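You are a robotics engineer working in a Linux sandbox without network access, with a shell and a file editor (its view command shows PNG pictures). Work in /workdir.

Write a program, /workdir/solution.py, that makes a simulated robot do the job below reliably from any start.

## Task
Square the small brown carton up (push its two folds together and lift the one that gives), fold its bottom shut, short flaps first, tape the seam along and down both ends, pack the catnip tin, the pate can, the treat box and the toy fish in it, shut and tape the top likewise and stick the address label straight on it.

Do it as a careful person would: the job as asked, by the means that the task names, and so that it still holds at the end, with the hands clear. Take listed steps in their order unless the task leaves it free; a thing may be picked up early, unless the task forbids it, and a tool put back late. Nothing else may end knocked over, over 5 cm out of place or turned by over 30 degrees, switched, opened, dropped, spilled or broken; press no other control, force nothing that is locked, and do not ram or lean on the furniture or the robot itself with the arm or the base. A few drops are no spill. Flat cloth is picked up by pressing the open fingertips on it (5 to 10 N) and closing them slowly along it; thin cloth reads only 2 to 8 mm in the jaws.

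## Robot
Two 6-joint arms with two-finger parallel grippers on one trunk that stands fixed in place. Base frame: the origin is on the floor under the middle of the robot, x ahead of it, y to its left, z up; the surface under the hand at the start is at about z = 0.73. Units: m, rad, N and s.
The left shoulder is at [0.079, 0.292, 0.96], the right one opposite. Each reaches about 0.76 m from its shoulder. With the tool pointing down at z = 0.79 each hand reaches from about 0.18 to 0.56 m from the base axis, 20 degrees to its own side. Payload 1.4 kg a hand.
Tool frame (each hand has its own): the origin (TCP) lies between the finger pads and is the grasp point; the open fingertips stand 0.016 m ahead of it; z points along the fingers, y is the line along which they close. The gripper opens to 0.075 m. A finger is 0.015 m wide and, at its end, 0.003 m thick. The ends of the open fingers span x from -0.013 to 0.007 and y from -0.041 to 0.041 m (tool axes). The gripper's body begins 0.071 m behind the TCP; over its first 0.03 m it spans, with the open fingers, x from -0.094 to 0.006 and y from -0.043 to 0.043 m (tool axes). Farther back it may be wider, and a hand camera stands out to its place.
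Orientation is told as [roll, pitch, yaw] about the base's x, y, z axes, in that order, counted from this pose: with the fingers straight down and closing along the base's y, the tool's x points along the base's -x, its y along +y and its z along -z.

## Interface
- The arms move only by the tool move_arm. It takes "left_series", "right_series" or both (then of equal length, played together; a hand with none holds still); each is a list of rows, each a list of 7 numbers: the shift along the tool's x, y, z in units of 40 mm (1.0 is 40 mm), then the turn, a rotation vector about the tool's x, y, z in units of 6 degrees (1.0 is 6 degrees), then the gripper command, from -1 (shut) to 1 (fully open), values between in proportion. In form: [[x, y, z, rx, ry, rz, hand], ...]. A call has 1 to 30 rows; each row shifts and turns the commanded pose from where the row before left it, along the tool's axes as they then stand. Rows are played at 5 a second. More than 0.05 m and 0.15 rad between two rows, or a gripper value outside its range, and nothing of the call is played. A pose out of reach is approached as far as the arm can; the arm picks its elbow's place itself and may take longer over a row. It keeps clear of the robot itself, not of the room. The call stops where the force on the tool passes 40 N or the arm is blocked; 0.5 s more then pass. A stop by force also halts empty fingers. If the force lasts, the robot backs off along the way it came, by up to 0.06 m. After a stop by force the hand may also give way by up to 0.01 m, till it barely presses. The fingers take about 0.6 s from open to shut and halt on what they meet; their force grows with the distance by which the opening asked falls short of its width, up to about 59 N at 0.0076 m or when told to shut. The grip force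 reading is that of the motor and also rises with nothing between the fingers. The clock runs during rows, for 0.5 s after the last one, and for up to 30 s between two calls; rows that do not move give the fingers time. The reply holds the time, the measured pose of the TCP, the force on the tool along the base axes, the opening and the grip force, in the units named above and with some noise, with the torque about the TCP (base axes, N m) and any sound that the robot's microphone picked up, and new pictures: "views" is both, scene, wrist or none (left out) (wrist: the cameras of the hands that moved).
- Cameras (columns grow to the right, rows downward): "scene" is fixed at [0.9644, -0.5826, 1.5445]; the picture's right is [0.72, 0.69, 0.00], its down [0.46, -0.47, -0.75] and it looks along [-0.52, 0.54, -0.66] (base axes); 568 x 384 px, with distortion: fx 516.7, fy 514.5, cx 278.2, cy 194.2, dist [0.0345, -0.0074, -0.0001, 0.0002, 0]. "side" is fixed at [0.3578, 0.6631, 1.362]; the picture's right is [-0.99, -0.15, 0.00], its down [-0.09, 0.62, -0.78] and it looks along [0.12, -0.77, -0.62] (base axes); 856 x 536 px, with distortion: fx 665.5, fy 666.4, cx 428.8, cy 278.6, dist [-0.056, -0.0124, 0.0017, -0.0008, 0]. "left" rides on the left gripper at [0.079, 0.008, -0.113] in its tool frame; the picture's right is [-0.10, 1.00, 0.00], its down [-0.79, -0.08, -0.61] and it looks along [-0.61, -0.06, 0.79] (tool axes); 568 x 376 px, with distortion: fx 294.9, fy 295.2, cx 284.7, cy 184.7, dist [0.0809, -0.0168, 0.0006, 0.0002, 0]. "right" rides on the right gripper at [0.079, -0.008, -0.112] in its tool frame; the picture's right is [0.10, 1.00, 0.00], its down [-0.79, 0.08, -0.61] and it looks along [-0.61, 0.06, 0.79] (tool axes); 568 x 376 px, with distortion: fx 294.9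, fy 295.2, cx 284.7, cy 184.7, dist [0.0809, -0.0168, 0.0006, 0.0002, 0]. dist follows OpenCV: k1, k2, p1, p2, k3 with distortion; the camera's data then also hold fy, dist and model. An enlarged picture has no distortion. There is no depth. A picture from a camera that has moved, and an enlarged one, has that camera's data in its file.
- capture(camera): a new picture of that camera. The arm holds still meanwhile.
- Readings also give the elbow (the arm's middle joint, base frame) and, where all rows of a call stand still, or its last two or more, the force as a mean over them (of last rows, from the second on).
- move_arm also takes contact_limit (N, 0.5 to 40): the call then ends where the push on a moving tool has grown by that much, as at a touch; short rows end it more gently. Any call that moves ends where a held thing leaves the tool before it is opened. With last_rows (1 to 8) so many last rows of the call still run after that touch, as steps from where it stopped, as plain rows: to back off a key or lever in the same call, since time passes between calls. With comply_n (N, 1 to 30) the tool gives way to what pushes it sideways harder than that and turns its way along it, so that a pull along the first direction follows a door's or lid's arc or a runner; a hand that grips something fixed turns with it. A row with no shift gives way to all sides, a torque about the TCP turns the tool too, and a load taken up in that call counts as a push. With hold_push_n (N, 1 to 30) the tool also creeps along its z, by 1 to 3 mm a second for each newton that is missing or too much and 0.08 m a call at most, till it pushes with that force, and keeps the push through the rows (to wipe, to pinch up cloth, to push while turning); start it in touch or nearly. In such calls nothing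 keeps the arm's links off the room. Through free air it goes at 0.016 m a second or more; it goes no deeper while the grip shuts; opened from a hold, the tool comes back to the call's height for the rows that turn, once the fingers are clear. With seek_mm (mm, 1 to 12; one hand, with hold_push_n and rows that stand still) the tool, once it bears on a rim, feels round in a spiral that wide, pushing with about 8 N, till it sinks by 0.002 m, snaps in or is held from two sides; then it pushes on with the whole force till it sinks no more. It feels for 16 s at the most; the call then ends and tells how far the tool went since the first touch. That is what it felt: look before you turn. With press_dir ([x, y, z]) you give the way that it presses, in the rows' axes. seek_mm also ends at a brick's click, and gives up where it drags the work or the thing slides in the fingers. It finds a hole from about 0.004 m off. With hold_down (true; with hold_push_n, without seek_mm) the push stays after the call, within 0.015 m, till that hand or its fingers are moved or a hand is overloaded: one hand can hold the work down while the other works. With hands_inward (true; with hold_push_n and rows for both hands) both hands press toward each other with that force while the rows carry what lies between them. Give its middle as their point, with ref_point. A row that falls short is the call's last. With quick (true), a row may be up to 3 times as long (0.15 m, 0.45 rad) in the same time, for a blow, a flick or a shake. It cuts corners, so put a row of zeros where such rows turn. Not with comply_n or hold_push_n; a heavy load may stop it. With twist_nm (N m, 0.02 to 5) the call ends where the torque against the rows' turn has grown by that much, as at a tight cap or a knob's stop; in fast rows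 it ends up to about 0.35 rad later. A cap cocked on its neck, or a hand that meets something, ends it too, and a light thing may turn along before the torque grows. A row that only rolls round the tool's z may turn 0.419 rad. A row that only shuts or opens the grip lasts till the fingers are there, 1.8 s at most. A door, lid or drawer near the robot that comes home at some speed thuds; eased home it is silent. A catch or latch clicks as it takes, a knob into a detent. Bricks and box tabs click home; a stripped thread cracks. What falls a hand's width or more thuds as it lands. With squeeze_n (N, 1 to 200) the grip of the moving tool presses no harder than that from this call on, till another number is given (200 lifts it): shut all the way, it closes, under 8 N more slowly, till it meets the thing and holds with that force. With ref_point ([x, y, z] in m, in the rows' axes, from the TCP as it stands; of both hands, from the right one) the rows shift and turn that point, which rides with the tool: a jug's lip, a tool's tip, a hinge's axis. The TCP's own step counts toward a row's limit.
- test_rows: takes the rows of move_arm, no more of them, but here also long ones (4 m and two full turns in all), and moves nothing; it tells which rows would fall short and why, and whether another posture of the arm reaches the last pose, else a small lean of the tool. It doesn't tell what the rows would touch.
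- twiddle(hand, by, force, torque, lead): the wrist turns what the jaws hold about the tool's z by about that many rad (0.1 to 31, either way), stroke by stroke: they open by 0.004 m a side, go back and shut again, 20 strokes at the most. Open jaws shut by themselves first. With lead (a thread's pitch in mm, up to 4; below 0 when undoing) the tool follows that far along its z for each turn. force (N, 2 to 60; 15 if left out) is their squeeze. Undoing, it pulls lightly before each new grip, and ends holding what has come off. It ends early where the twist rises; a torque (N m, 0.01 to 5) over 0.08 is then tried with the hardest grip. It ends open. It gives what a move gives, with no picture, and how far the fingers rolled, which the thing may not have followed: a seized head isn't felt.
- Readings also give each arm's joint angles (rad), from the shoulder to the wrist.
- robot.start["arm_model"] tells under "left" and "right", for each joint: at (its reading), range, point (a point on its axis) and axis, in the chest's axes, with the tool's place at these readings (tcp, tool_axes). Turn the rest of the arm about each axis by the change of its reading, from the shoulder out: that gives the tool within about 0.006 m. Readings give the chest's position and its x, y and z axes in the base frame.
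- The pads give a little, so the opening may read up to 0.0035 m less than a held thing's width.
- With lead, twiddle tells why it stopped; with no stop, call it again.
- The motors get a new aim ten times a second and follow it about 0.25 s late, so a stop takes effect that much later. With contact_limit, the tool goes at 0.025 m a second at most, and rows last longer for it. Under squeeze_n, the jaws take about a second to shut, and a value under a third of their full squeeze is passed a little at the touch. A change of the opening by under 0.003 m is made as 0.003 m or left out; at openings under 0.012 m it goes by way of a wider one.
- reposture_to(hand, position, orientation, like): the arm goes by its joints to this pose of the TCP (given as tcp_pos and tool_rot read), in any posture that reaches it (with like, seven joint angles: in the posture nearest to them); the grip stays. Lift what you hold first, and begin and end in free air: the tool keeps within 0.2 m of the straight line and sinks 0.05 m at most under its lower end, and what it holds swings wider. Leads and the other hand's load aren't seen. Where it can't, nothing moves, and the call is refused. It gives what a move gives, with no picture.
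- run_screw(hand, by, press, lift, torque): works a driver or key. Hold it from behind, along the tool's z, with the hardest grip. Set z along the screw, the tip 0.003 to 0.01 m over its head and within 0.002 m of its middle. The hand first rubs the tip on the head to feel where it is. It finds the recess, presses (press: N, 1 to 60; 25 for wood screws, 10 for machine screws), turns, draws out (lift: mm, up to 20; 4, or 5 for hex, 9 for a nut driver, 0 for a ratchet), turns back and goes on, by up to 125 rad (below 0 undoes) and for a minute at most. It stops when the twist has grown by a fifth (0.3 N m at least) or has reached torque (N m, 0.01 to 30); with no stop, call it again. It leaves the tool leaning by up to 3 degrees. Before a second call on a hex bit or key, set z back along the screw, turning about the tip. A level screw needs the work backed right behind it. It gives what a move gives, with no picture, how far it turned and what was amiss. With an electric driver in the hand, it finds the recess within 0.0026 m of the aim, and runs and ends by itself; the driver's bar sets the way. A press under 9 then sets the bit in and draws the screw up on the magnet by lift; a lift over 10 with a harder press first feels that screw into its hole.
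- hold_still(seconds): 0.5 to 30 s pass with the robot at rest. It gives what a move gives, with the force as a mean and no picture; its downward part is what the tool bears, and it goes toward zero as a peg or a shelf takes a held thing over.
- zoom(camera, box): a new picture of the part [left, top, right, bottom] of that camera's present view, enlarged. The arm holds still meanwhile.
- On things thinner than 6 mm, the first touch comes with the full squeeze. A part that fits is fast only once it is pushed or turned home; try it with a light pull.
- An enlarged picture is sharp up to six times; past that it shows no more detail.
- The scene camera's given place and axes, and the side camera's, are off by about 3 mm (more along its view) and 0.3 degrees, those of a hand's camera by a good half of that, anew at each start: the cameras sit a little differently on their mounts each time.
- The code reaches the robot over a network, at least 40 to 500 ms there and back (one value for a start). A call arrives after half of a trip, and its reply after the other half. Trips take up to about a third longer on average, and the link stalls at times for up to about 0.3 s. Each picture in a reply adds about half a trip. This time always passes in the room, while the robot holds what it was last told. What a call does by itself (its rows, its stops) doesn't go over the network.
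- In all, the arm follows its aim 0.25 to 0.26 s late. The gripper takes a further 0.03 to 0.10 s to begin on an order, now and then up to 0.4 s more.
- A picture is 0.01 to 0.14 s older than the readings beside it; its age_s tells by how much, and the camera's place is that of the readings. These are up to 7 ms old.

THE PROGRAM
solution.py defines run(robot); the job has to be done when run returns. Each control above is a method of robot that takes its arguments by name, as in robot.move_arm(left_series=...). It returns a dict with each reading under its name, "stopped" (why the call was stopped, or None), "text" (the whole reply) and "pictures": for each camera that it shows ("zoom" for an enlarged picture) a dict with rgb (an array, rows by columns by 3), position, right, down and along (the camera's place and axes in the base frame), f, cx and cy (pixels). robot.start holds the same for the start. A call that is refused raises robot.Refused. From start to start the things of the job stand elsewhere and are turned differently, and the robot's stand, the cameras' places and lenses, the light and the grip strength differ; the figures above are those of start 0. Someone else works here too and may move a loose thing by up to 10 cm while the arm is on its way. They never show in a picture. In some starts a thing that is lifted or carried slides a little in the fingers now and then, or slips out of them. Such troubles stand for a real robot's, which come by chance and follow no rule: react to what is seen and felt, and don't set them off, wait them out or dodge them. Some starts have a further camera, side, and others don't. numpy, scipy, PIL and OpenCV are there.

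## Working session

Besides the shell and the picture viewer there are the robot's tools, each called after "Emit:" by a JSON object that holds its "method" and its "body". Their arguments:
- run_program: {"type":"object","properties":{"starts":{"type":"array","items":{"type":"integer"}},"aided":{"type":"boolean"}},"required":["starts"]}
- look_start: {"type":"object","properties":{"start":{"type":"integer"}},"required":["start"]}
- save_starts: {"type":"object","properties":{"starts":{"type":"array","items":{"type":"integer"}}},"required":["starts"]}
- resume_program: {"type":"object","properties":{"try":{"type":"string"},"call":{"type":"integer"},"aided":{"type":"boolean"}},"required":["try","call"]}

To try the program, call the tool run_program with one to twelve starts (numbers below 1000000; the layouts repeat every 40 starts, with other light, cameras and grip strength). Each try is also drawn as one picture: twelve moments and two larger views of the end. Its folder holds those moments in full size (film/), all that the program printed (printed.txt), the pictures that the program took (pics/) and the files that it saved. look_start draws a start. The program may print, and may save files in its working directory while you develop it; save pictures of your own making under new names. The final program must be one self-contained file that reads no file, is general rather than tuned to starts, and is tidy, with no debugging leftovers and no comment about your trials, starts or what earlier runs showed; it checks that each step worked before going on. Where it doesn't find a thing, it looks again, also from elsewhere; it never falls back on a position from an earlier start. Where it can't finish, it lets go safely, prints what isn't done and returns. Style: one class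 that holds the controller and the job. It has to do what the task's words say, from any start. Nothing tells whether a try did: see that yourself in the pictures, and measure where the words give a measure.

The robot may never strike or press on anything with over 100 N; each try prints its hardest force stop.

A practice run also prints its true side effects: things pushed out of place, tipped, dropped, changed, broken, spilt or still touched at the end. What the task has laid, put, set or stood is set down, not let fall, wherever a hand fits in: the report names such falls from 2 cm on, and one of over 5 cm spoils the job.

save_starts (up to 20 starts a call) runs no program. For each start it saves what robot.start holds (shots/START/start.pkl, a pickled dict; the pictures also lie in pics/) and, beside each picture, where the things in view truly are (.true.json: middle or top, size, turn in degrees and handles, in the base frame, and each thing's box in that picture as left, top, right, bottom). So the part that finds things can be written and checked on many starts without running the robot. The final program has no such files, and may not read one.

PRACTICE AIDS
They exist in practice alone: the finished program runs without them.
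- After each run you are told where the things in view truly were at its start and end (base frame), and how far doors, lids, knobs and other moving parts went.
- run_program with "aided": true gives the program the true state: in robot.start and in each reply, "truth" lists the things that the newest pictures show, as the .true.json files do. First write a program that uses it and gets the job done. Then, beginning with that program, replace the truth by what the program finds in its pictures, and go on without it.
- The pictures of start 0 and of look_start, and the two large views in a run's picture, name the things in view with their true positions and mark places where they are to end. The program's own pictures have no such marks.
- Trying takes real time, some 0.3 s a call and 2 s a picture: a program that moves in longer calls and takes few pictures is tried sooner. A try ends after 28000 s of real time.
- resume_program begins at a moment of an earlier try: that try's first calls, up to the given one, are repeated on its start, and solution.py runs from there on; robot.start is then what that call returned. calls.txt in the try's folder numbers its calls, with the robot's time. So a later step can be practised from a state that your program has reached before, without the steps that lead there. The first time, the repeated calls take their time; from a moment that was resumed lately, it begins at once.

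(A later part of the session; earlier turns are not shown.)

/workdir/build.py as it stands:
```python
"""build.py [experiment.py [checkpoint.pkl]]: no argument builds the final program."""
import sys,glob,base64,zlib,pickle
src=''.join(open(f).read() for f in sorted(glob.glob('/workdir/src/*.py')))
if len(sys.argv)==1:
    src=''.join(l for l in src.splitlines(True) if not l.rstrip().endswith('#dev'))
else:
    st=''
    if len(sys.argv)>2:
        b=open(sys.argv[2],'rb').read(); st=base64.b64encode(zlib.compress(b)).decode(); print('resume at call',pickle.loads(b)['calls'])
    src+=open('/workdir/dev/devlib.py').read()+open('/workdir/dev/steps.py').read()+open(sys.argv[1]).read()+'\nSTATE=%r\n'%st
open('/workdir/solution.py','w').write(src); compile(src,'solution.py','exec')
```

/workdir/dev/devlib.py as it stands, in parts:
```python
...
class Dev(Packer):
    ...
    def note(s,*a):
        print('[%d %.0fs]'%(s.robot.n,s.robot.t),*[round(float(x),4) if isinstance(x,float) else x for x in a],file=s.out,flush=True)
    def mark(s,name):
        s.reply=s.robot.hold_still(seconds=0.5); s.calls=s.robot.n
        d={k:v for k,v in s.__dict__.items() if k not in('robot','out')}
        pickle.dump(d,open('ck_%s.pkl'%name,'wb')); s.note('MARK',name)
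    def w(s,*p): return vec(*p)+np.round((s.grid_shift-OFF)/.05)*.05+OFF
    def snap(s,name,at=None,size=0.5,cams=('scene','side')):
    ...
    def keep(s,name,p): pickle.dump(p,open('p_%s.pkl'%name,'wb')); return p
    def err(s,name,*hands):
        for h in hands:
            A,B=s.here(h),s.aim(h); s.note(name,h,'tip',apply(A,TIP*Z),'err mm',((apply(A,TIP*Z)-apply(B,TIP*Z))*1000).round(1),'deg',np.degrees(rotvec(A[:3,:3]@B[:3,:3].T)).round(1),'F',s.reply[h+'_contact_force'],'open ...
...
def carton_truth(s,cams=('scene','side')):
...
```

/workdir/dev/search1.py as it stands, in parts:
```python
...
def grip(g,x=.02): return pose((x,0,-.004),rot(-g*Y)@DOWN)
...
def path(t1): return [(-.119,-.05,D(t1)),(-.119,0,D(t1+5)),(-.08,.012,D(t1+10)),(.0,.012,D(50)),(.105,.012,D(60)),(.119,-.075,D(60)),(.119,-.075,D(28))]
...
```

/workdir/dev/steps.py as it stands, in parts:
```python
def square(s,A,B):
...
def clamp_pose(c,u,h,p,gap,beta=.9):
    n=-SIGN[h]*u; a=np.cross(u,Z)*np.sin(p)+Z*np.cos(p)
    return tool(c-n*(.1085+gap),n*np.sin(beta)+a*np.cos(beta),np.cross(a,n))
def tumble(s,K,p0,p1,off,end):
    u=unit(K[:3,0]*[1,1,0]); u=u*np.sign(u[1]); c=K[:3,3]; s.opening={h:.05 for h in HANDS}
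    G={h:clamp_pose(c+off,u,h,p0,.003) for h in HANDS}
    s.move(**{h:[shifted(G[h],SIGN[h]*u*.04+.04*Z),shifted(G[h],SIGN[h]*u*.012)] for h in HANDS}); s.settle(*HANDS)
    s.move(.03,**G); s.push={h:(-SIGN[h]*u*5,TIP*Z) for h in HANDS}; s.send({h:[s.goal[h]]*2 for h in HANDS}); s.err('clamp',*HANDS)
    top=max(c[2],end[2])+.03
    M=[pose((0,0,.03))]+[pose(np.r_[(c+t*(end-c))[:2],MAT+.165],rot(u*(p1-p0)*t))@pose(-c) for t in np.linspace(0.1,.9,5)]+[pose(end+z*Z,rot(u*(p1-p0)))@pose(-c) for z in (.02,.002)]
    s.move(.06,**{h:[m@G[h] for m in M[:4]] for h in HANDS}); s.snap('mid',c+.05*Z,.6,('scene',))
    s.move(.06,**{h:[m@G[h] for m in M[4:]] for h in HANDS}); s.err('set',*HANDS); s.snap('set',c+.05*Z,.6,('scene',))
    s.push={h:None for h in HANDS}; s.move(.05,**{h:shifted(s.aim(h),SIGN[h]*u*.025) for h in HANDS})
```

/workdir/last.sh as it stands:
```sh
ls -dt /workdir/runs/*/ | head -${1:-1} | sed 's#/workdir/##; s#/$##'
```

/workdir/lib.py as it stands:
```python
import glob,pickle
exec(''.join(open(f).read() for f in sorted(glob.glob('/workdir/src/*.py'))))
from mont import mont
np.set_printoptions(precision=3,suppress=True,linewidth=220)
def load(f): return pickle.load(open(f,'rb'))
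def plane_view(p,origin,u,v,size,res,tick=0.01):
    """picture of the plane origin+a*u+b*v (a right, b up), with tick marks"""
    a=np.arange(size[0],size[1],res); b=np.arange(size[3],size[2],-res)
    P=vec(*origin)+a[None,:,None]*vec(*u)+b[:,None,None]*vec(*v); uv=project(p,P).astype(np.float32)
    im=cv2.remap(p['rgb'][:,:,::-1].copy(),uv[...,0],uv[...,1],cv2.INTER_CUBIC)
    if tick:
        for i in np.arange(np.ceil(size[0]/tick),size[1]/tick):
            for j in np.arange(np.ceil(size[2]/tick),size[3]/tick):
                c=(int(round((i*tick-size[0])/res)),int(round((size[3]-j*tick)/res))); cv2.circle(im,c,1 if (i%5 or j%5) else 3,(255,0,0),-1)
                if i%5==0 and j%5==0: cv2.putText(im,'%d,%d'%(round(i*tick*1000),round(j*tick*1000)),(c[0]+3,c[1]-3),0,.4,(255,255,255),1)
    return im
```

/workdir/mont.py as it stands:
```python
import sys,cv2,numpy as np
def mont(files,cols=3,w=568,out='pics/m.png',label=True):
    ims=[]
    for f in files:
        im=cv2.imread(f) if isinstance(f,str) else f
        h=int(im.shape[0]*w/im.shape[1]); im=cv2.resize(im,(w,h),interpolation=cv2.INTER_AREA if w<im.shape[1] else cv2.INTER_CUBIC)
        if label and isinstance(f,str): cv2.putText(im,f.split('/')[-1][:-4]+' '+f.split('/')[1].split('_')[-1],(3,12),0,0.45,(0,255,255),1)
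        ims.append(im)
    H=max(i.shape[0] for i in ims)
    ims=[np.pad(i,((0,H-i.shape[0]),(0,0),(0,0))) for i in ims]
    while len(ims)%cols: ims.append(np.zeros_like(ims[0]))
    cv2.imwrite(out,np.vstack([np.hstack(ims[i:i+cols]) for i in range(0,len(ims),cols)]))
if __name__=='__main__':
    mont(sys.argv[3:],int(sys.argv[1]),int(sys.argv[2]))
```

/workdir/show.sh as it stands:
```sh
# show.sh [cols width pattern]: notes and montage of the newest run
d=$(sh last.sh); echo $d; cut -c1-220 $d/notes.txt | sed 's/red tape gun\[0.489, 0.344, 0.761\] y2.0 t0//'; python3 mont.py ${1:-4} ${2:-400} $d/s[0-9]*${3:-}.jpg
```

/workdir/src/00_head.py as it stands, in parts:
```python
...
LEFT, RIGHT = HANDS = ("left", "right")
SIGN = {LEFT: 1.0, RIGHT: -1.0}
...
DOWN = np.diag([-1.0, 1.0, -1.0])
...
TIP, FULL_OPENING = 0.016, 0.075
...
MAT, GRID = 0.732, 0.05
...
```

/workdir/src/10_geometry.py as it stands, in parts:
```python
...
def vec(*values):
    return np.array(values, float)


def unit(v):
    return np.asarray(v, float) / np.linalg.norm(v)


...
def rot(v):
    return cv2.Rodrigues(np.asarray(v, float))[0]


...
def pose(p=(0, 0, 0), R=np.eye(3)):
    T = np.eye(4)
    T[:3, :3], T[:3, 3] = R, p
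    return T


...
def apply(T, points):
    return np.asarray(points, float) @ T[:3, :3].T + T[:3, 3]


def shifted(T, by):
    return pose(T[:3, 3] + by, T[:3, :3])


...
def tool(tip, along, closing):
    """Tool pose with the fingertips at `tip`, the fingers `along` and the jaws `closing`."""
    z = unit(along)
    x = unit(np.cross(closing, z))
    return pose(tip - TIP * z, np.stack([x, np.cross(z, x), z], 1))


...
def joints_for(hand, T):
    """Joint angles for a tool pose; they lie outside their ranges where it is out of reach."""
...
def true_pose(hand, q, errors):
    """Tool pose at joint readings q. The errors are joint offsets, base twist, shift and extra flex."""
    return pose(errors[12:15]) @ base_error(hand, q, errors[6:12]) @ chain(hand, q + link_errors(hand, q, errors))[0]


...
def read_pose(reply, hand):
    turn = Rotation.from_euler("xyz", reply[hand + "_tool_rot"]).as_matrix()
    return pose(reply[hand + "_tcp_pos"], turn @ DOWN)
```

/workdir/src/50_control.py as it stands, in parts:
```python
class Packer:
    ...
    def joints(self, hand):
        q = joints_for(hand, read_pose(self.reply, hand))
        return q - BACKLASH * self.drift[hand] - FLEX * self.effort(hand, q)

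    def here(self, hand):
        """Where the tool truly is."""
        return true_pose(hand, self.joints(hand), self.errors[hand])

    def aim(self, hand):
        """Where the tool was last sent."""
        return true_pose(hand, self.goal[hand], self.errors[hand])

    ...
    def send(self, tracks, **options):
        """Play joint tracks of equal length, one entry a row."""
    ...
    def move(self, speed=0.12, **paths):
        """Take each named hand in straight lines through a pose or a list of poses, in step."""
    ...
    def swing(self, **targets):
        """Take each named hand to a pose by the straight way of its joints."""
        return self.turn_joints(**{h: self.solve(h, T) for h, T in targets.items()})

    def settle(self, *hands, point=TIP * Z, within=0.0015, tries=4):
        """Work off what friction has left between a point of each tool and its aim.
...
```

View /workdir/pics/m.png

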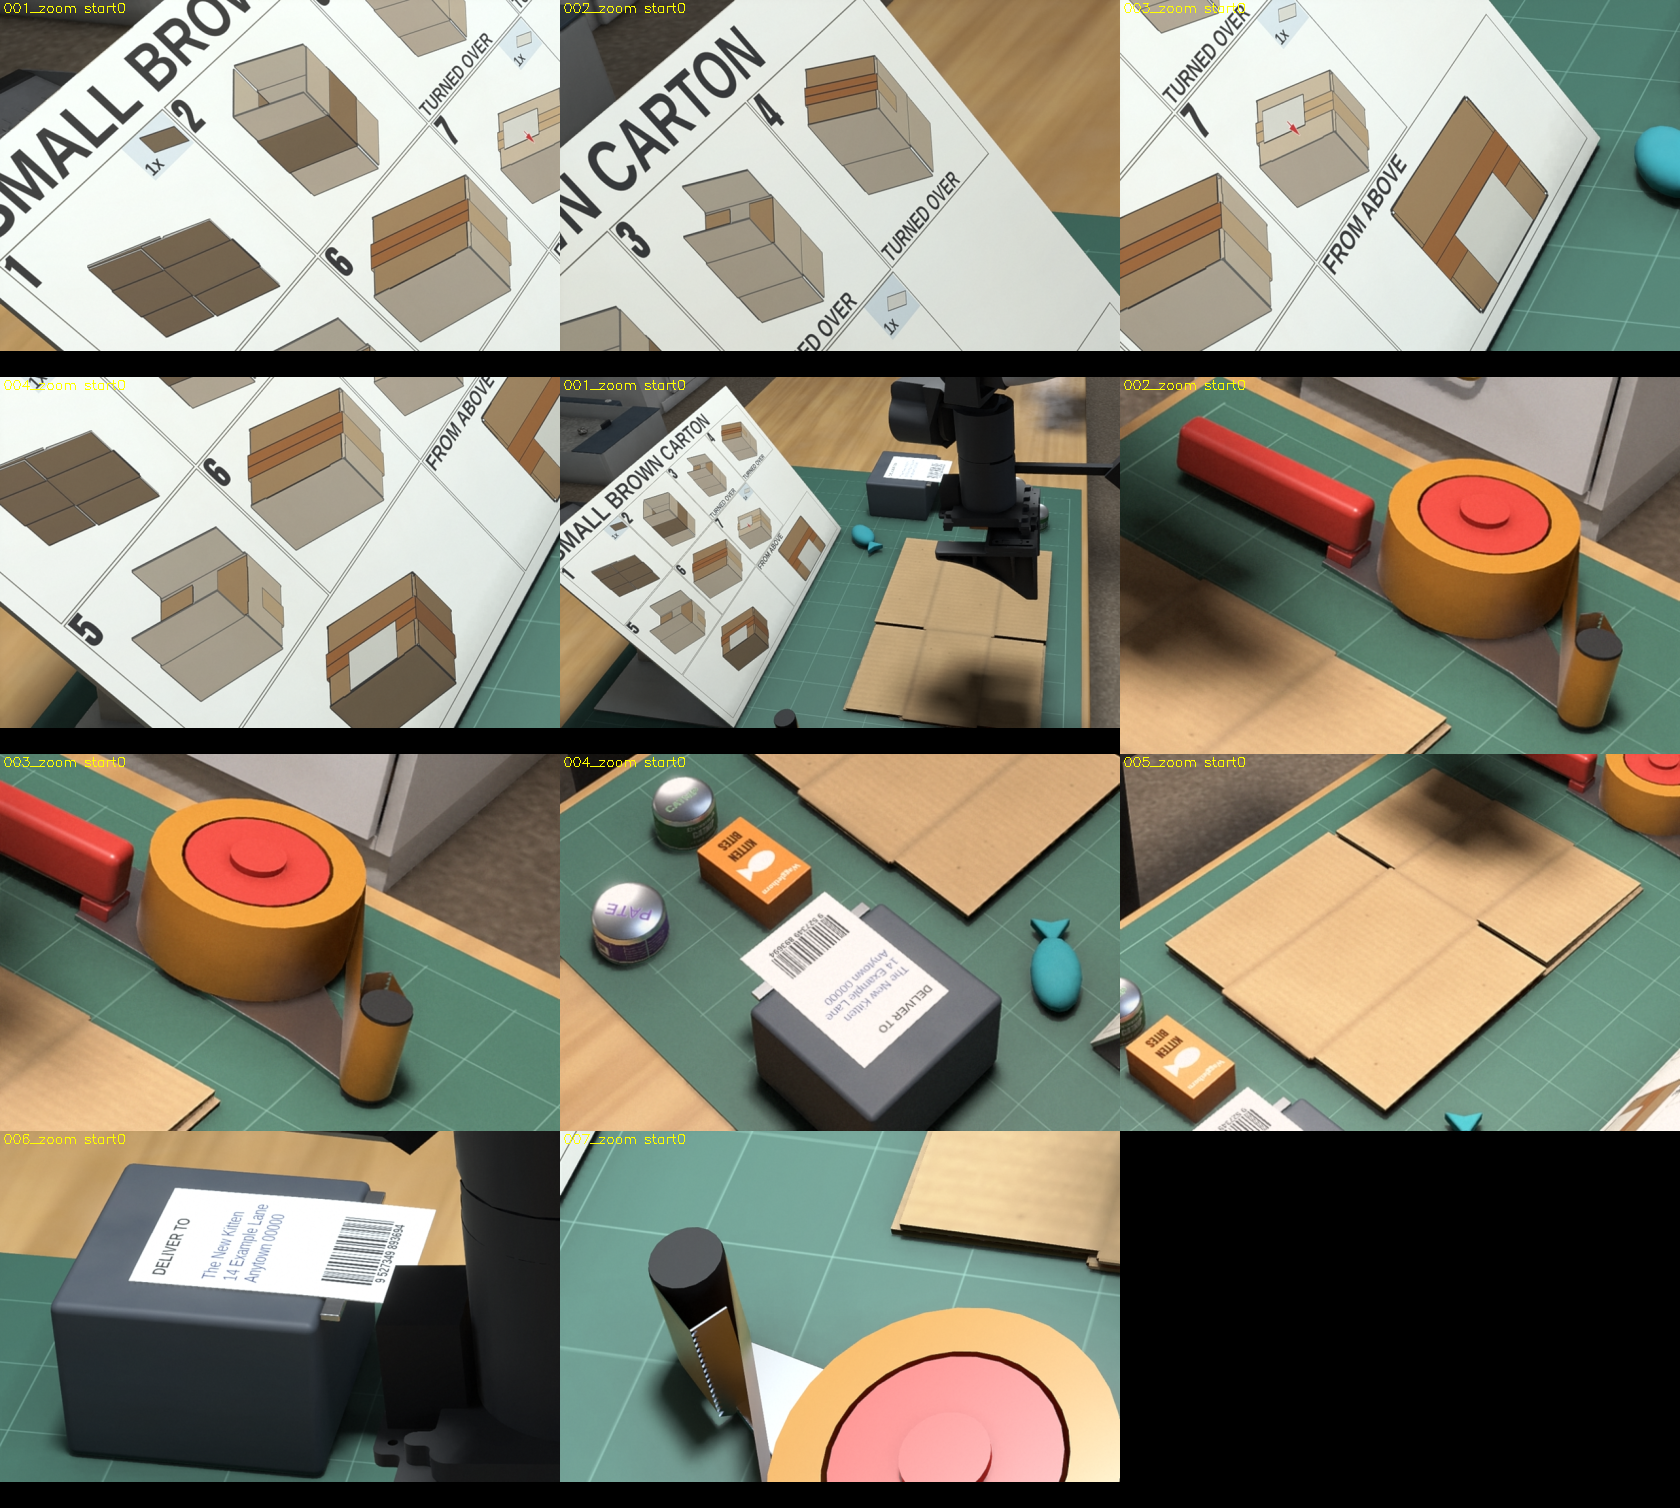

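```bash
cd /workdir && cat >> dev/steps.py <<'EOF'
def fold_short(s,K,end=120):
    u=unit(K[:3,0]*[1,1,0]); u=u*np.sign(u[1]); c=K[:3,3]; s.opening={h:.04 for h in HANDS}
    def at(h,a,gap=.004,r=.055,t=.75):
        n=SIGN[h]*u; a=np.radians(a)
        return tool(c+n*.107+.047*Z+r*(Z*np.cos(a)-n*np.sin(a))+gap*(n*np.cos(a)+Z*np.sin(a)),-n*np.sin(t)-Z*np.cos(t),np.cross(n,Z))
    s.swing(**{h:at(h,0,.05) for h in HANDS}); s.move(**{h:at(h,0,.02) for h in HANDS}); s.settle(*HANDS)
    s.move(.04,**{h:[at(h,a,.008) for a in (0,15,30,45,60)] for h in HANDS}); s.snap('sf60',c+.05*Z,.6,('scene',)); s.err('',*HANDS)
    s.move(.04,**{h:[at(h,a) for a in (75,90,105,end)] for h in HANDS}); s.snap('sfend',c+.05*Z,.6,('side',)); s.err('',*HANDS)
    s.move(.08,**{h:[at(h,80),at(h,40,.05)] for h in HANDS}); s.snap('sffree',c+.05*Z,.6)
EOF
cat > dev/e8.py <<'EOF'
def experiment(s):
    s.watch=('',); D=np.radians
    s.opening={LEFT:0,RIGHT:.075}
    s.swing(left=pose(s.w(.4,.25,.92),DOWN),right=pose(s.w(.4,-.2,.9),DOWN))
    for p,yaw,to in (((.368,-.196,.753),0,(.33,-.4,.752)),((.448,-.195,.753),.05,(.43,-.42,.752))):
        T=pose(s.w(*p),rot(yaw*Z)@DOWN); U=pose(s.w(*to),T[:3,:3])
        s.move(right=shifted(T,.06*Z)); s.settle(RIGHT); s.move(.05,right=T); s.grip(10,right=0); s.move(right=[shifted(T,.06*Z),shifted(U,.06*Z),U]); s.grip(right=.075); s.move(right=shifted(U,.12*Z))
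    square(s,s.w(.46,.245,MAT),s.w(.46,-.115,MAT))
    s.move(**{h:shifted(s.aim(h),SIGN[h]*.04*Y+.03*Z) for h in HANDS})
    K,th=s.carton_truth(); s.note(K,np.degrees(th)); s.snap('sq',(.46,.05,.8),.6,('scene',)); s.mark('squared')
    tumble(s,K,D(115),D(205),vec(0,0,.02),s.w(.42,.03,MAT+.1267))
    K,th=s.carton_truth(); s.note(K,np.degrees(th)); s.mark('up')
    fold_short(s,K); s.mark('short')
EOF
python3 - <<'EOF'
import re
p='/workdir/dev/steps.py'; t=open(p).read()
t=t.replace("s.move(**{h:[shifted(G[h],SIGN[h]*u*.04+.04*Z),shifted(G[h],SIGN[h]*u*.012)] for h in HANDS}); s.settle(*HANDS)","s.swing(**{h:shifted(G[h],SIGN[h]*u*.05+.04*Z) for h in HANDS}); s.move(**{h:shifted(G[h],SIGN[h]*u*.012) for h in HANDS}); s.settle(*HANDS)")
open(p,'w').write(t)
EOF
python3 build.py dev/e8.py runs/009_start0/ck_cal.pkl && python3 mock.py; tail -5 /tmp/mock/notes.txt | cut -c1-200
python3 - <<'EOF'
import sys; sys.path.insert(0,'/workdir')
from lib import *
exec(open('/workdir/dev/steps.py').read())
for h in HANDS:
  for c,p in (((.46,.035,.83),115),((.44,.03,.9),160),((.44,.03,.86),205),((.44,.03,.89),200)):
    T=clamp_pose(vec(*c),Y,h,np.radians(p),.003); print(h,p,joints_for(h,T).round(2),'x',T[:3,0].round(2))
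EOF
```

```text
resume at call 39
mock ok 83 calls 119 s
[118 116s] SNAP sfend [0.46, 0.14, 0.734] y-90.0 t0 bb=0 bw=178 fb=0 ft=0 lb=0 lt=0 lw=2 rb=-0
[118 116s]  left tip [0.452 0.121 0.754] err mm [-2.   3.1 -7.7] deg [ 0.3  0.1 -0.1] F [0, 0, 0] open 0.04
[118 116s]  right tip [ 0.453 -0.     0.753] err mm [-0.8 -3.4 -8.3] deg [-0.2  0.   0.1] F [0, 0, 0] open 0.04
[121 119s] SNAP sffree [0.46, 0.14, 0.734] y-90.0 t0 bb=0 bw=178 fb=0 ft=0 lb=0 lt=0 lw=2 rb=-0
[122 119s] MARK short
left 115 [ 0.05  0.8   2.37 -1.14 -0.95 -1.53] x [-0.71 -0.62  0.33]
left 160 [ 0.03  0.44  2.04  0.36 -0.91 -1.52] x [-0.27 -0.62  0.74]
left 205 [ 0.03  0.91  1.42  1.28 -0.89 -1.53] x [ 0.33 -0.62  0.71]
left 200 [ 0.03  0.8   1.47  1.25 -0.89 -1.53] x [ 0.27 -0.62  0.74]
right 115 [ 0.16  0.83  2.36 -1.25  0.75  1.66] x [-0.71  0.62  0.33]
right 160 [0.14 0.42 2.09 0.14 0.84 1.76] x [-0.27  0.62  0.74]
right 205 [0.12 0.86 1.48 1.09 0.94 1.75] x [0.33 0.62 0.71]
right 200 [0.12 0.75 1.54 1.05 0.93 1.76] x [0.27 0.62 0.74]
```

Emit:
{"method": "resume_program", "body": {"try": "009_start0", "call": 39, "aided": true}}

```text
start 0: the program ran to its end; ended at 175 s after 83 calls; force stops 1, the hardest at 40 N; side effects: kitten label is still touched; craft tape gun is still touched; picture: runs/018_start0/film.png
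truly, at the start (base frame, m): small brown carton middle [0.46, 0.14, 0.734], turned -90.0 degrees; catnip tin middle [0.368, -0.196, 0.75], turned 91.0 degrees; small brown carton inside top [0.415, 0.14, 0.81], turned -90.0 degrees; pate can middle [0.418, -0.288, 0.747], turned -147.0 degrees; treat box middle [0.448, -0.195, 0.748], turned -87.0 degrees; toy fish middle [0.657, -0.101, 0.743], turned -46.0 degrees; address label middle [0.59, -0.24, 0.807], turned -90.0 degrees; small brown carton left bottom flap middle [0.375, 0.17, 0.74], turned to 0.0 degrees (shut 90.0, open 0.0); small brown carton front bottom flap middle [0.371, 0.14, 0.734], turned to 0.0 degrees (shut 90.0, open 0.0); small brown carton left wall middle [0.46, 0.17, 0.74], turned to 2.0 degrees (shut 90.0, open 0.0); small brown carton back bottom flap middle [0.371, -0.01, 0.743], turned to 0.0 degrees (shut 90.0, open 0.0); small brown carton left top flap middle [0.545, 0.17, 0.74], turned to 0.0 degrees (shut 90.0, open 0.0); small brown carton front top flap middle [0.549, 0.14, 0.734], turned to 0.0 degrees (shut 90.0, open 0.0); small brown carton back wall middle [0.46, -0.01, 0.743], turned to 178.0 degrees (shut 90.0, open 0.0); small brown carton right bottom flap middle [0.375, -0.04, 0.736], turned to -0.0 degrees (shut 90.0, open 0.0); red tape gun middle [0.489, 0.344, 0.761], turned 2.0 degrees
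truly, at the end (base frame, m): small brown carton middle [0.456, 0.144, 0.734], turned -87.0 degrees; catnip tin middle [0.328, -0.402, 0.748], turned 91.0 degrees; small brown carton inside top [0.412, 0.142, 0.81], turned -87.0 degrees; pate can middle [0.418, -0.288, 0.747], turned -147.0 degrees; treat box middle [0.425, -0.423, 0.746], turned -87.0 degrees; toy fish middle [0.657, -0.101, 0.743], turned -46.0 degrees; address label middle [0.624, -0.273, 0.807], turned -75.0 degrees; small brown carton left wall middle [0.454, 0.174, 0.74], turned to 2.0 degrees (shut 90.0, open 0.0); small brown carton left top flap middle [0.539, 0.179, 0.74], turned to 0.0 degrees (shut 90.0, open 0.0); small brown carton front top flap middle [0.545, 0.149, 0.734], turned to 0.0 degrees (shut 90.0, open 0.0); small brown carton right wall middle [0.466, -0.036, 0.736], turned to 2.0 degrees (shut 90.0, open 0.0); red tape gun middle [0.476, 0.312, 0.761], turned 11.0 degrees; small brown carton left bottom flap middle [0.37, 0.17, 0.74], turned to 0.0 degrees (shut 90.0, open 0.0); small brown carton right top flap middle [0.551, -0.031, 0.736], turned to -0.0 degrees (shut 90.0, open 0.0); small brown carton front bottom flap middle [0.367, 0.139, 0.734], turned to 0.0 degrees (shut 90.0, open 0.0); small brown carton back wall middle [0.464, -0.006, 0.743], turned to 178.0 degrees (shut 90.0, open 0.0)
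truly, parts that move: small brown carton left bottom flap turns from 90 (shut) to 0 (open) degrees: 0 at the start, 0 to 0 on the way, 0 at the end; small brown carton front bottom flap turns from 90 (shut) to 0 (open) degrees: 0 at the start, 0 to 0 on the way, 0 at the end; small brown carton left wall turns from 90 (shut) to 0 (open) degrees: 2 at the start, 2 to 2 on the way, 2 at the end; small brown carton back bottom flap turns from 90 (shut) to 0 (open) degrees: 0 at the start, 0 to 0 on the way, 0 at the end; small brown carton left top flap turns from 90 (shut) to 0 (open) degrees: 0 at the start, 0 to 0 on the way, 0 at the end; small brown carton front top flap turns from 90 (shut) to 0 (open) degrees: 0 at the start, 0 to 0 on the way, 0 at the end; small brown carton back wall turns from 90 (shut) to 0 (open) degrees: 178 at the start, 178 to 178 on the way, 178 at the end; small brown carton right bottom flap turns from 90 (shut) to 0 (open) degrees: -0 at the start, -0 to -0 on the way, -0 at the end
A move was stopped: stopped in row 1 (left hand): the force on the tool passed its limit at 40 N (the readings are from after the stop); the commanded pose is now the measured one
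```

```bash
cd /workdir && sh show.sh 4 420
```

```text
runs/018_start0
[87 144s] [[-0.021  0.001  1.     0.454]
 [ 1.    -0.001  0.021  0.057]
 [ 0.001  1.    -0.001  0.738]
 [ 0.     0.     0.     1.   ]] 2.0
[89 144s] SNAP sq [0.458, 0.136, 0.734] y-89.0 t0 bw=178 fb=0 ft=0 lb=0 lt=0 lw=2 rw=2
[90 145s] MARK squared
[96 157s] TEXT stopped in row 1 (left hand): the force on the tool passed its limit at 40 N (the readings are from after the stop); the commanded pose is now the measured one
[97 158s] TEXT left hand out of reach, approached as far as the arm can: row 1 (row 1: joint 4 at its end (1 is at the shoulder); short by 0.011 m and 0.07 rad)
[98 159s] TEXT left hand out of reach, approached as far as the arm can: row 1 (row 1: joint 4 at its end (1 is at the shoulder); short by 0.016 m and 0.07 rad)
[98 159s] clamp left tip [0.486 0.188 0.823] err mm [34.5 19.7 64.4] deg [  6.6 -21.5   0.6] F [-2.2, -0.6, 4.8] open 0.0499
[98 159s] clamp right tip [ 0.46  -0.056  0.788] err mm [ 3.6 -0.9 29.8] deg [ 1.9 -9.8  1.1] F [-0.1, 0.6, 0.2] open 0.0499
[99 160s] TEXT left hand out of reach, approached as far as the arm can: row 1 (row 1: joint 4 at its end (1 is at the shoulder); short by 0.02 m and 0.035 rad)
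[100 160s] SNAP mid [0.456, 0.144, 0.734] y-87.0 t0 bb=0 bt=0 bw=178 ft=0 lt=0 lw=2 rb=-0 rt=-0 rw=2
[101 164s] TEXT left hand out of reach, approached as far as the arm can: row 15 (row 15: joint 4 at its end (1 is at the shoulder); short by 0.007 m and 0.035 rad)
[101 164s] set left tip [0.487 0.188 0.823] err mm [ 54.9  50.2 -37.9] deg [   7.9 -111.3   -4.6] F [-2.1, -0.6, 5.7] open 0.0499
[101 164s] set right tip [ 0.459 -0.06   0.79 ] err mm [ 23.2  25.5 -70.6] deg [  5.7 -63.3   0.8] F [-0.9, 0.5, 1.2] open 0.0499
[102 164s] SNAP set [0.456, 0.144, 0.734] y-87.0 t0 bb=0 bt=0 bw=178 ft=0 lt=0 lw=2 rb=-0 rt=-0 rw=2
[103 165s] TEXT left hand out of reach, approached as far as the arm can: row 1 (row 1: joint 4 at its end (1 is at the shoulder); short by 0.028 m and 0.052 rad)
[105 165s] [[-0.056  0.002  0.998  0.454]
 [ 0.998 -0.001  0.056  0.065]
 [ 0.001  1.    -0.002  0.738]
 [ 0.     0.     0.     1.   ]] 2.0
[106 166s] MARK up
[107 167s] TEXT left hand out of reach, approached as far as the arm can: row 1 (row 1: joint 4 at its end (1 is at the shoulder); short by 0.007 m and 0.07 rad)
[108 167s] TEXT left hand out of reach, approached as far as the arm can: row 1 (row 1: joint 4 at its end (1 is at the shoulder); short by 0.006 m and 0.105 rad)
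[109 168s] TEXT left hand out of reach, approached as far as the arm can: row 1 (row 1: joint 4 at its end (1 is at the shoulder); short by 0.016 m and 0.017 rad)
[110 169s] TEXT left hand out of reach, approached as far as the arm can: row 1 (row 1: joint 4 at its end (1 is at the shoulder); short by 0.005 m and 0.14 rad)
[111 170s] TEXT left hand out of reach, approached as far as the arm can: row 1 (row 1: joint 4 at its end (1 is at the shoulder); short by 0.04 m and 0.087 rad)
[112 170s] TEXT left hand out of reach, approached as far as the arm can: row 1 (row 1: joint 4 at its end (1 is at the shoulder); short by 0.013 m and 0.14 rad)
[113 171s] TEXT left hand out of reach, approached as far as the arm can: row 1 (row 1: joint 4 at its end (1 is at the shoulder); short by 0.018 m and 0.07 rad)
[114 172s] TEXT left hand out of reach, approached as far as the arm can: row 1 (row 1: joint 4 at its end (1 is at the shoulder); short by 0.011 m and 0.087 rad)
[115 172s] SNAP sf60 [0.456, 0.144, 0.734] y-87.0 t0 bt=0 bw=178 ft=0 lb=0 lt=0 lw=2 rt=-0 rw=2
[115 172s]  left tip [0.484 0.186 0.818] err mm [33.3 58.3 -1.3] deg [-62.7  67.6  71.5] F [-1.8, -1.1, 2.4] open 0.0398
[115 172s]  right tip [ 0.487 -0.09   0.805] err mm [ 29.4 -91.4 -14.7] deg [ 34.9  89.4 -85.2] F [-0.7, 0.4, -0.5] open 0.0398
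[116 173s] TEXT left hand out of reach, approached as far as the arm can: row 2 (row 2: joint 4 at its end (1 is at the shoulder); short by 0.003 m and 0.0 rad)
[118 173s] SNAP sfend [0.456, 0.144, 0.734] y-87.0 t0 bb=0 bw=178 ft=0 lb=0 lt=0 lw=2 rt=-0 rw=2
[118 173s]  left tip [0.483 0.184 0.818] err mm [32.3 61.8 57. ] deg [-62.5  67.9  71.3] F [-0.9, 0.4, 2.4] open 0.0398
[118 173s]  right tip [ 0.47  -0.101  0.799] err mm [  12.7 -108.    37.9] deg [ 27.   87.3 -77.4] F [-23.1, 5.9, 13.4] open 0.0403
[119 174s] TEXT left hand out of reach, approached as far as the arm can: row 1 (row 1: joint 4 at its end (1 is at the shoulder); short by 0.019 m and 0.017 rad)
[121 174s] SNAP sffree [0.456, 0.144, 0.734] y-87.0 t0 bw=178 fb=0 ft=0 lb=0 lt=0 lw=2 rt=-0 rw=2
[122 175s] MARK short
```

View /workdir/pics/m.png

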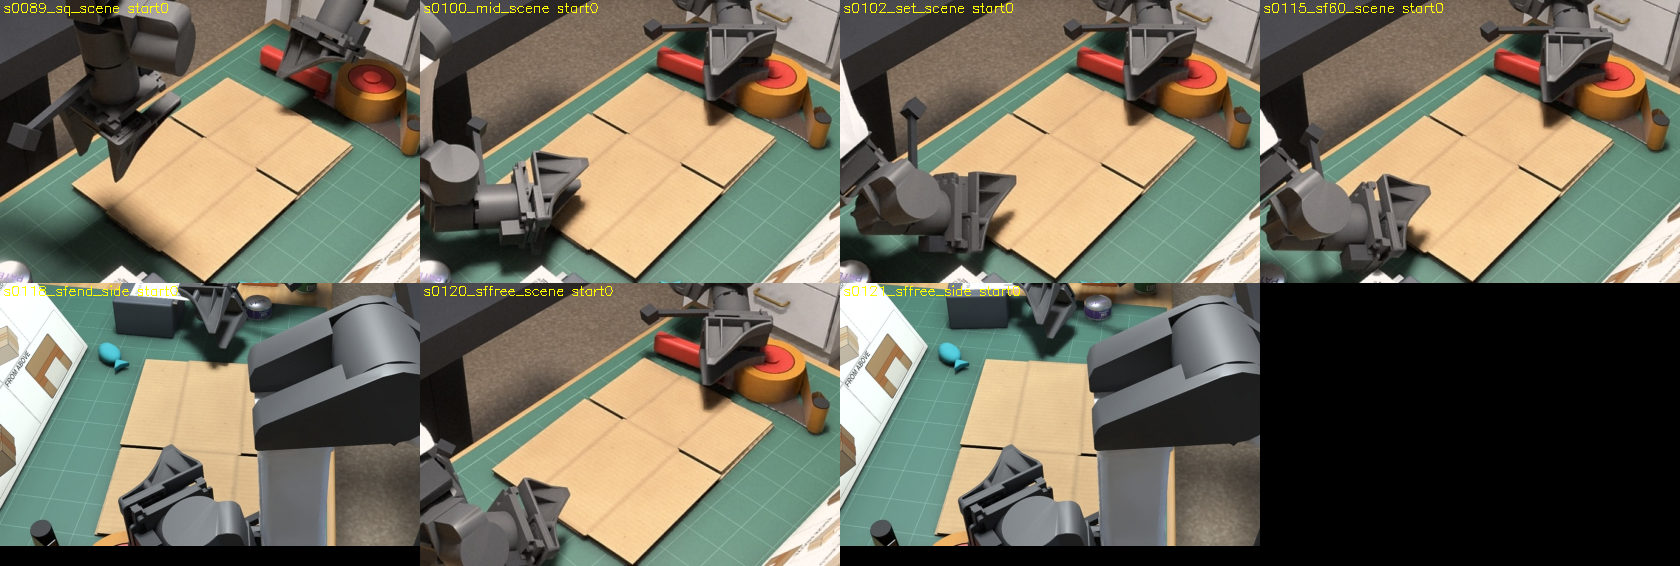

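```bash
cd /workdir && cat dev/e7.py && cut -c1-170 runs/017_start0/notes.txt | head -40; python3 - <<'EOF'
import pickle,sys
sys.path.insert(0,'/workdir')
from lib import *
ck=pickle.load(open('runs/009_start0/ck_cal.pkl','rb'))
for e in pickle.load(open('runs/018_start0/log.pkl','rb')):
    if 66<=e['n']<=79:
        o=''
        for h in HANDS:
            q=joints_for(h,read_pose(e['r'],h)); T=true_pose(h,q,ck['errors'][h]); o+=' %s %s'%(apply(T,TIP*Z).round(4),e['r'][h+'_contact_force'])
        print(e['n'],o)
EOF
```

```text
def experiment(s):
    def tipedge(p,side,t):
        n=-side*Y; T=tool(p,n*np.sin(t)-Z*np.cos(t),Y)@pose((.003,0,0)); return shifted(T,-.003*(n*np.cos(t)+Z*np.sin(t)))
    def force(f): s.push={LEFT:(-f*Y-(1+f/8)*Z,TIP*Z),RIGHT:(f*Y,TIP*Z)}
    s.opening={LEFT:0,RIGHT:0}
    for tl,tr,z in ((.6,.5,.009),(.6,.5,.011),(.6,.5,.013),(.6,.5,.007),(.6,.7,.010),(.8,.7,.010)):
        K,_=s.carton_truth(('scene',)); A=vec(K[0,3],K[1,3]+.18,MAT); B=A-.36*Y
        TL=tipedge(A+.001*Z,1,tl); T=tipedge(B+z*Z,-1,tr); s.push={LEFT:None,RIGHT:None}
        if z==.009: s.swing(left=shifted(TL,vec(0,.015,.07)),right=shifted(T,vec(0,-.015,.07)))
        s.move(left=shifted(TL,vec(0,.012,.008)),right=shifted(T,vec(0,-.015,0)))
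        s.move(.03,left=shifted(TL,.006*Y),right=shifted(T,-.005*Y)); s.settle(RIGHT,within=.001)
        s.move(.03,left=TL,right=T); o=[]; e=(s.here(RIGHT)-T)[2,3]
        for f in (4,8,11,14,17,20,23,26):
            force(f); s.send({h:[s.goal[h]]*2 for h in HANDS})
            if f==8: s.move(.03,right=shifted(T,.015*Z))
            lost=max(apart(s.here(h),s.aim(h))[0] for h in HANDS)>.025
            if f>8 or lost: o.append((f,round(np.degrees(s.carton_truth(('scene',))[1])),s.robot.truth['small brown carton']['tilt']))
            if lost or o and o[-1][1]>4: break
        s.note(tl,tr,z,'z err',e,'lost' if lost else '',o[-2:],s.reply['right_contact_force'])
        for f in (f*.5,0): force(f); s.send({h:[s.goal[h]]*2 for h in HANDS})
        s.push={LEFT:None,RIGHT:None}
        s.move(left=shifted(TL,vec(0,.02,0.005)),right=shifted(T,vec(0,-.025,0.01)))
[90 146s] 0.6 0.5 0.009 z err 0.0018 lost [(8, 2, 2)] [0.4, 0.8, -1.9]
[105 158s] 0.6 0.5 0.011 z err 0.0081 lost [(8, 2, 0)] [0.3, 0.2, -1.6]
[123 172s] 0.6 0.5 0.013 z err 0.0099 lost [(11, 2, 0), (14, 2, 1)] [1.0, 0.2, -1.1]
[147 190s] 0.6 0.5 0.007 z err 0.0015  [(20, 2, 2), (23, 8, 0)] [1.9, -21.8, 0.5]
[165 205s] 0.6 0.7 0.01 z err 0.0008  [(11, 2, 2), (14, 6, 0)] [1.5, -12.9, 0.1]
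[180 217s] 0.8 0.7 0.01 z err 0.0016 lost [(8, 2, 0)] [2.7, -0.1, -1.8]
66  [0.451 0.251 0.745] [-9.0, 2.4, 20.5] [ 0.45  -0.139  0.736] [2.1, 0.6, -0.7]
67  [0.47  0.238 0.74 ] [1.8, 0.2, 5.5] [ 0.453 -0.125  0.734] [-3.1, -1.4, 1.3]
68  [0.47  0.233 0.739] [-0.8, 1.2, 2.1] [ 0.453 -0.119  0.735] [-0.8, -4.0, 0.9]
69  [0.463 0.213 0.742] [-0.2, 0.2, 1.7] [ 0.457 -0.081  0.742] [-3.6, -1.2, 0.5]
70  [0.463 0.212 0.741] [-1.6, 0.1, 2.2] [ 0.461 -0.076  0.76 ] [-0.5, 0.0, -0.5]
71  [0.452 0.179 0.754] [0.0, 0.8, 2.3] [ 0.455 -0.028  0.776] [0.7, 0.4, -2.0]
72  [0.444 0.154 0.766] [-0.6, -0.1, 1.8] [0.449 0.01  0.792] [0.5, -0.5, -1.7]
73  [0.434 0.133 0.776] [-1.5, 0.1, 1.2] [0.443 0.04  0.808] [-0.1, 0.3, -2.0]
74  [0.432 0.134 0.776] [-0.9, -0.6, 1.2] [0.447 0.039 0.808] [-1.5, -1.3, -1.2]
75  [0.437 0.151 0.766] [-2.5, -0.8, 1.4] [0.45  0.007 0.796] [-0.9, -0.6, -2.0]
76  [0.443 0.162 0.757] [-0.7, -0.8, 0.1] [ 0.455 -0.017  0.798] [0.4, -0.1, -1.8]
77  [0.448 0.167 0.75 ] [1.3, 0.6, -0.5] [ 0.454 -0.032  0.808] [-0.2, 0.1, -1.5]
78  [0.451 0.167 0.744] [1.9, 1.4, 0.2] [ 0.455 -0.051  0.828] [0.1, 0.3, -1.7]
79  [0.451 0.157 0.743] [3.6, 2.5, 2.6] [ 0.454 -0.06   0.847] [-4.2, -2.3, -1.1]
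```

```bash
cd /workdir && cat > dev/e9.py <<'EOF'
def experiment(s):
    s.watch=('',); D=np.radians
    s.opening={LEFT:0,RIGHT:.075}
    s.swing(left=pose(s.w(.4,.25,.92),DOWN),right=pose(s.w(.4,-.2,.9),DOWN))
    for p,yaw,to in (((.368,-.196,.753),0,(.33,-.4,.752)),((.448,-.195,.753),.05,(.43,-.42,.752)),((.418,-.288,.751),0,(.33,-.49,.75))):
        T=pose(s.w(*p),rot(yaw*Z)@DOWN); U=pose(s.w(*to),T[:3,:3])
        s.move(right=shifted(T,.06*Z)); s.settle(RIGHT); s.move(.05,right=T); s.grip(10,right=0); s.move(right=[shifted(T,.06*Z),shifted(U,.06*Z),U]); s.grip(right=.075); s.move(right=shifted(U,.12*Z))
    s.mark('clear')
    # press and drag
    s.opening={h:.05 for h in HANDS}; c=s.w(.46,.065,MAT); G={h:tool(c+SIGN[h]*.09*Y+.011*Z,-Z,Y) for h in HANDS}
    s.move(**{h:shifted(G[h],.03*Z) for h in HANDS}); s.settle(*HANDS); s.move(.03,**G)
    s.push={h:(-5*Z,TIP*Z) for h in HANDS}; s.send({h:[s.goal[h]]*2 for h in HANDS}); s.snap('press',(.46,.05,.8),.6,('scene',)); s.err('',*HANDS)
    s.push={h:(-5*Z-2*Y,TIP*Z) for h in HANDS}
    M=pose(c+vec(-.03,-.09,0),rot(0*Z))@pose(-c); s.move(.04,**{h:M@G[h] for h in HANDS}); s.snap('drag',(.46,.05,.8),.6,('scene',)); s.err('',*HANDS)
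    s.push={h:None for h in HANDS}; s.move(**{h:shifted(s.aim(h),.1*Z) for h in HANDS})
    s.move(right=pose(s.w(.4,-.3,.9),DOWN))
    for i,(yaw,o) in enumerate(((0,0),(1.57,0),(1.57,.075))):
        s.opening[LEFT]=o; s.move(left=pose(s.w(.42,.1,.9),rot(-.6*X)@rot(yaw*Z)@DOWN)); s.snap('hand',(.43,.15,.97),.45,('side',)); s.keep('T%d'%i,(s.here(LEFT),s.joints(LEFT)))
EOF
python3 build.py dev/e9.py runs/009_start0/ck_cal.pkl && python3 mock.py
```

```text
resume at call 39
mock ok 52 calls 78 s
```

Emit:
{"method": "resume_program", "body": {"try": "009_start0", "call": 39, "aided": true}}

```text
start 0: the program ran to its end; ended at 154 s after 52 calls; force stops 0; side effects: none; picture: runs/019_start0/film.png
truly, at the start (base frame, m): small brown carton middle [0.46, 0.14, 0.734], turned -90.0 degrees; catnip tin middle [0.368, -0.196, 0.75], turned 91.0 degrees; small brown carton inside top [0.415, 0.14, 0.81], turned -90.0 degrees; pate can middle [0.418, -0.288, 0.747], turned -147.0 degrees; treat box middle [0.448, -0.195, 0.748], turned -87.0 degrees; toy fish middle [0.657, -0.101, 0.743], turned -46.0 degrees; address label middle [0.59, -0.24, 0.807], turned -90.0 degrees; small brown carton left bottom flap middle [0.375, 0.17, 0.74], turned to 0.0 degrees (shut 90.0, open 0.0); small brown carton front bottom flap middle [0.371, 0.14, 0.734], turned to 0.0 degrees (shut 90.0, open 0.0); small brown carton left wall middle [0.46, 0.17, 0.74], turned to 2.0 degrees (shut 90.0, open 0.0); small brown carton back bottom flap middle [0.371, -0.01, 0.743], turned to 0.0 degrees (shut 90.0, open 0.0); small brown carton left top flap middle [0.545, 0.17, 0.74], turned to 0.0 degrees (shut 90.0, open 0.0); small brown carton front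 top flap middle [0.549, 0.14, 0.734], turned to 0.0 degrees (shut 90.0, open 0.0); small brown carton back wall middle [0.46, -0.01, 0.743], turned to 178.0 degrees (shut 90.0, open 0.0); small brown carton right bottom flap middle [0.375, -0.04, 0.736], turned to -0.0 degrees (shut 90.0, open 0.0); red tape gun middle [0.489, 0.344, 0.761], turned 2.0 degrees
truly, at the end (base frame, m): small brown carton middle [0.424, 0.061, 0.734], turned -85.0 degrees; catnip tin middle [0.327, -0.403, 0.748], turned 91.0 degrees; small brown carton inside top [0.38, 0.057, 0.81], turned -85.0 degrees; pate can middle [0.32, -0.488, 0.745], turned -148.0 degrees; treat box middle [0.423, -0.421, 0.746], turned -87.0 degrees; toy fish middle [0.657, -0.101, 0.743], turned -46.0 degrees; address label middle [0.59, -0.24, 0.807], turned -90.0 degrees; small brown carton left wall middle [0.422, 0.091, 0.74], turned to 2.0 degrees (shut 90.0, open 0.0); small brown carton left bottom flap middle [0.337, 0.084, 0.74], turned to 0.0 degrees (shut 90.0, open 0.0); small brown carton left top flap middle [0.507, 0.098, 0.74], turned to 0.0 degrees (shut 90.0, open 0.0); small brown carton front bottom flap middle [0.336, 0.053, 0.734], turned to 0.0 degrees (shut 90.0, open 0.0); small brown carton front top flap middle [0.513, 0.068, 0.734], turned to 0.0 degrees (shut 90.0, open 0.0); small brown carton right bottom flap middle [0.355, -0.126, 0.736], turned to -0.0 degrees (shut 90.0, open 0.0); small brown carton back wall middle [0.437, -0.089, 0.743], turned to 178.0 degrees (shut 90.0, open 0.0); small brown carton right wall middle [0.439, -0.119, 0.736], turned to 2.0 degrees (shut 90.0, open 0.0); small brown carton back bottom flap middle [0.348, -0.096, 0.743], turned to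 0.0 degrees (shut 90.0, open 0.0)
truly, parts that move: small brown carton left bottom flap turns from 90 (shut) to 0 (open) degrees: 0 at the start, 0 to 0 on the way, 0 at the end; small brown carton front bottom flap turns from 90 (shut) to 0 (open) degrees: 0 at the start, 0 to 0 on the way, 0 at the end; small brown carton left wall turns from 90 (shut) to 0 (open) degrees: 2 at the start, 2 to 2 on the way, 2 at the end; small brown carton back bottom flap turns from 90 (shut) to 0 (open) degrees: 0 at the start, 0 to 0 on the way, 0 at the end; small brown carton left top flap turns from 90 (shut) to 0 (open) degrees: 0 at the start, 0 to 0 on the way, 0 at the end; small brown carton front top flap turns from 90 (shut) to 0 (open) degrees: 0 at the start, 0 to 0 on the way, 0 at the end; small brown carton back wall turns from 90 (shut) to 0 (open) degrees: 178 at the start, 178 to 178 on the way, 178 at the end; small brown carton right bottom flap turns from 90 (shut) to 0 (open) degrees: -0 at the start, -0 to -0 on the way, -0 at the end
```

```bash
cd /workdir && sh show.sh 3 560; ls $(sh last.sh)/pics
```

```text
runs/019_start0
[71 129s] MARK clear
[80 139s] SNAP press [0.46, 0.14, 0.734] y-90.0 t0 bb=0 bt=0 bw=178 fb=0 lb=0 lw=2 rb=-0 rt=-0 rw=2
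[80 139s]  left tip [0.452 0.149 0.742] err mm [-2.4 -1.  -1.5] deg [-0.2  0.2  0. ] F [-2.2, 1.6, 6.5] open 0.0504
[80 139s]  right tip [ 0.455 -0.027  0.745] err mm [1.5 2.  1.2] deg [ 0.2 -0.3  0.1] F [-4.1, -2.2, 7.0] open 0.0499
[82 143s] SNAP drag [0.424, 0.061, 0.734] y-85.0 t0 bb=0 bw=178 fb=0 lb=0 lt=0 lw=2 rb=-0 rt=0 rw=2
[82 143s]  left tip [0.415 0.061 0.742] err mm [-9.   0.5 -1.1] deg [-0.2  1.7 -0.4] F [-3.5, 5.1, 5.4] open 0.0502
[82 143s]  right tip [ 0.43  -0.116  0.744] err mm [5.8 3.1 0.9] deg [ 0.1 -1.7 -0.3] F [3.3, 3.6, 3.0] open 0.0499
[87 149s] SNAP hand [0.424, 0.061, 0.734] y-85.0 t0 bb=0 bw=178 fb=0 ft=0 lb=0 lt=0 lw=2 rb=-0 rw=2
[89 153s] SNAP hand [0.424, 0.061, 0.734] y-85.0 t0 bb=0 bw=178 fb=0 ft=0 lb=0 lt=0 lw=2 rb=-0 rw=2
[91 154s] SNAP hand [0.424, 0.061, 0.734] y-85.0 t0 bb=0 bw=178 fb=0 ft=0 lb=0 lt=0 lw=2 rb=-0 rw=2
100_scene.json
100_scene.png
101_zoom.json
101_zoom.png
103_zoom.json
103_zoom.png
108_side.json
108_side.png
109_zoom.json
109_zoom.png
111_zoom.json
111_zoom.png
113_zoom.json
113_zoom.png
```

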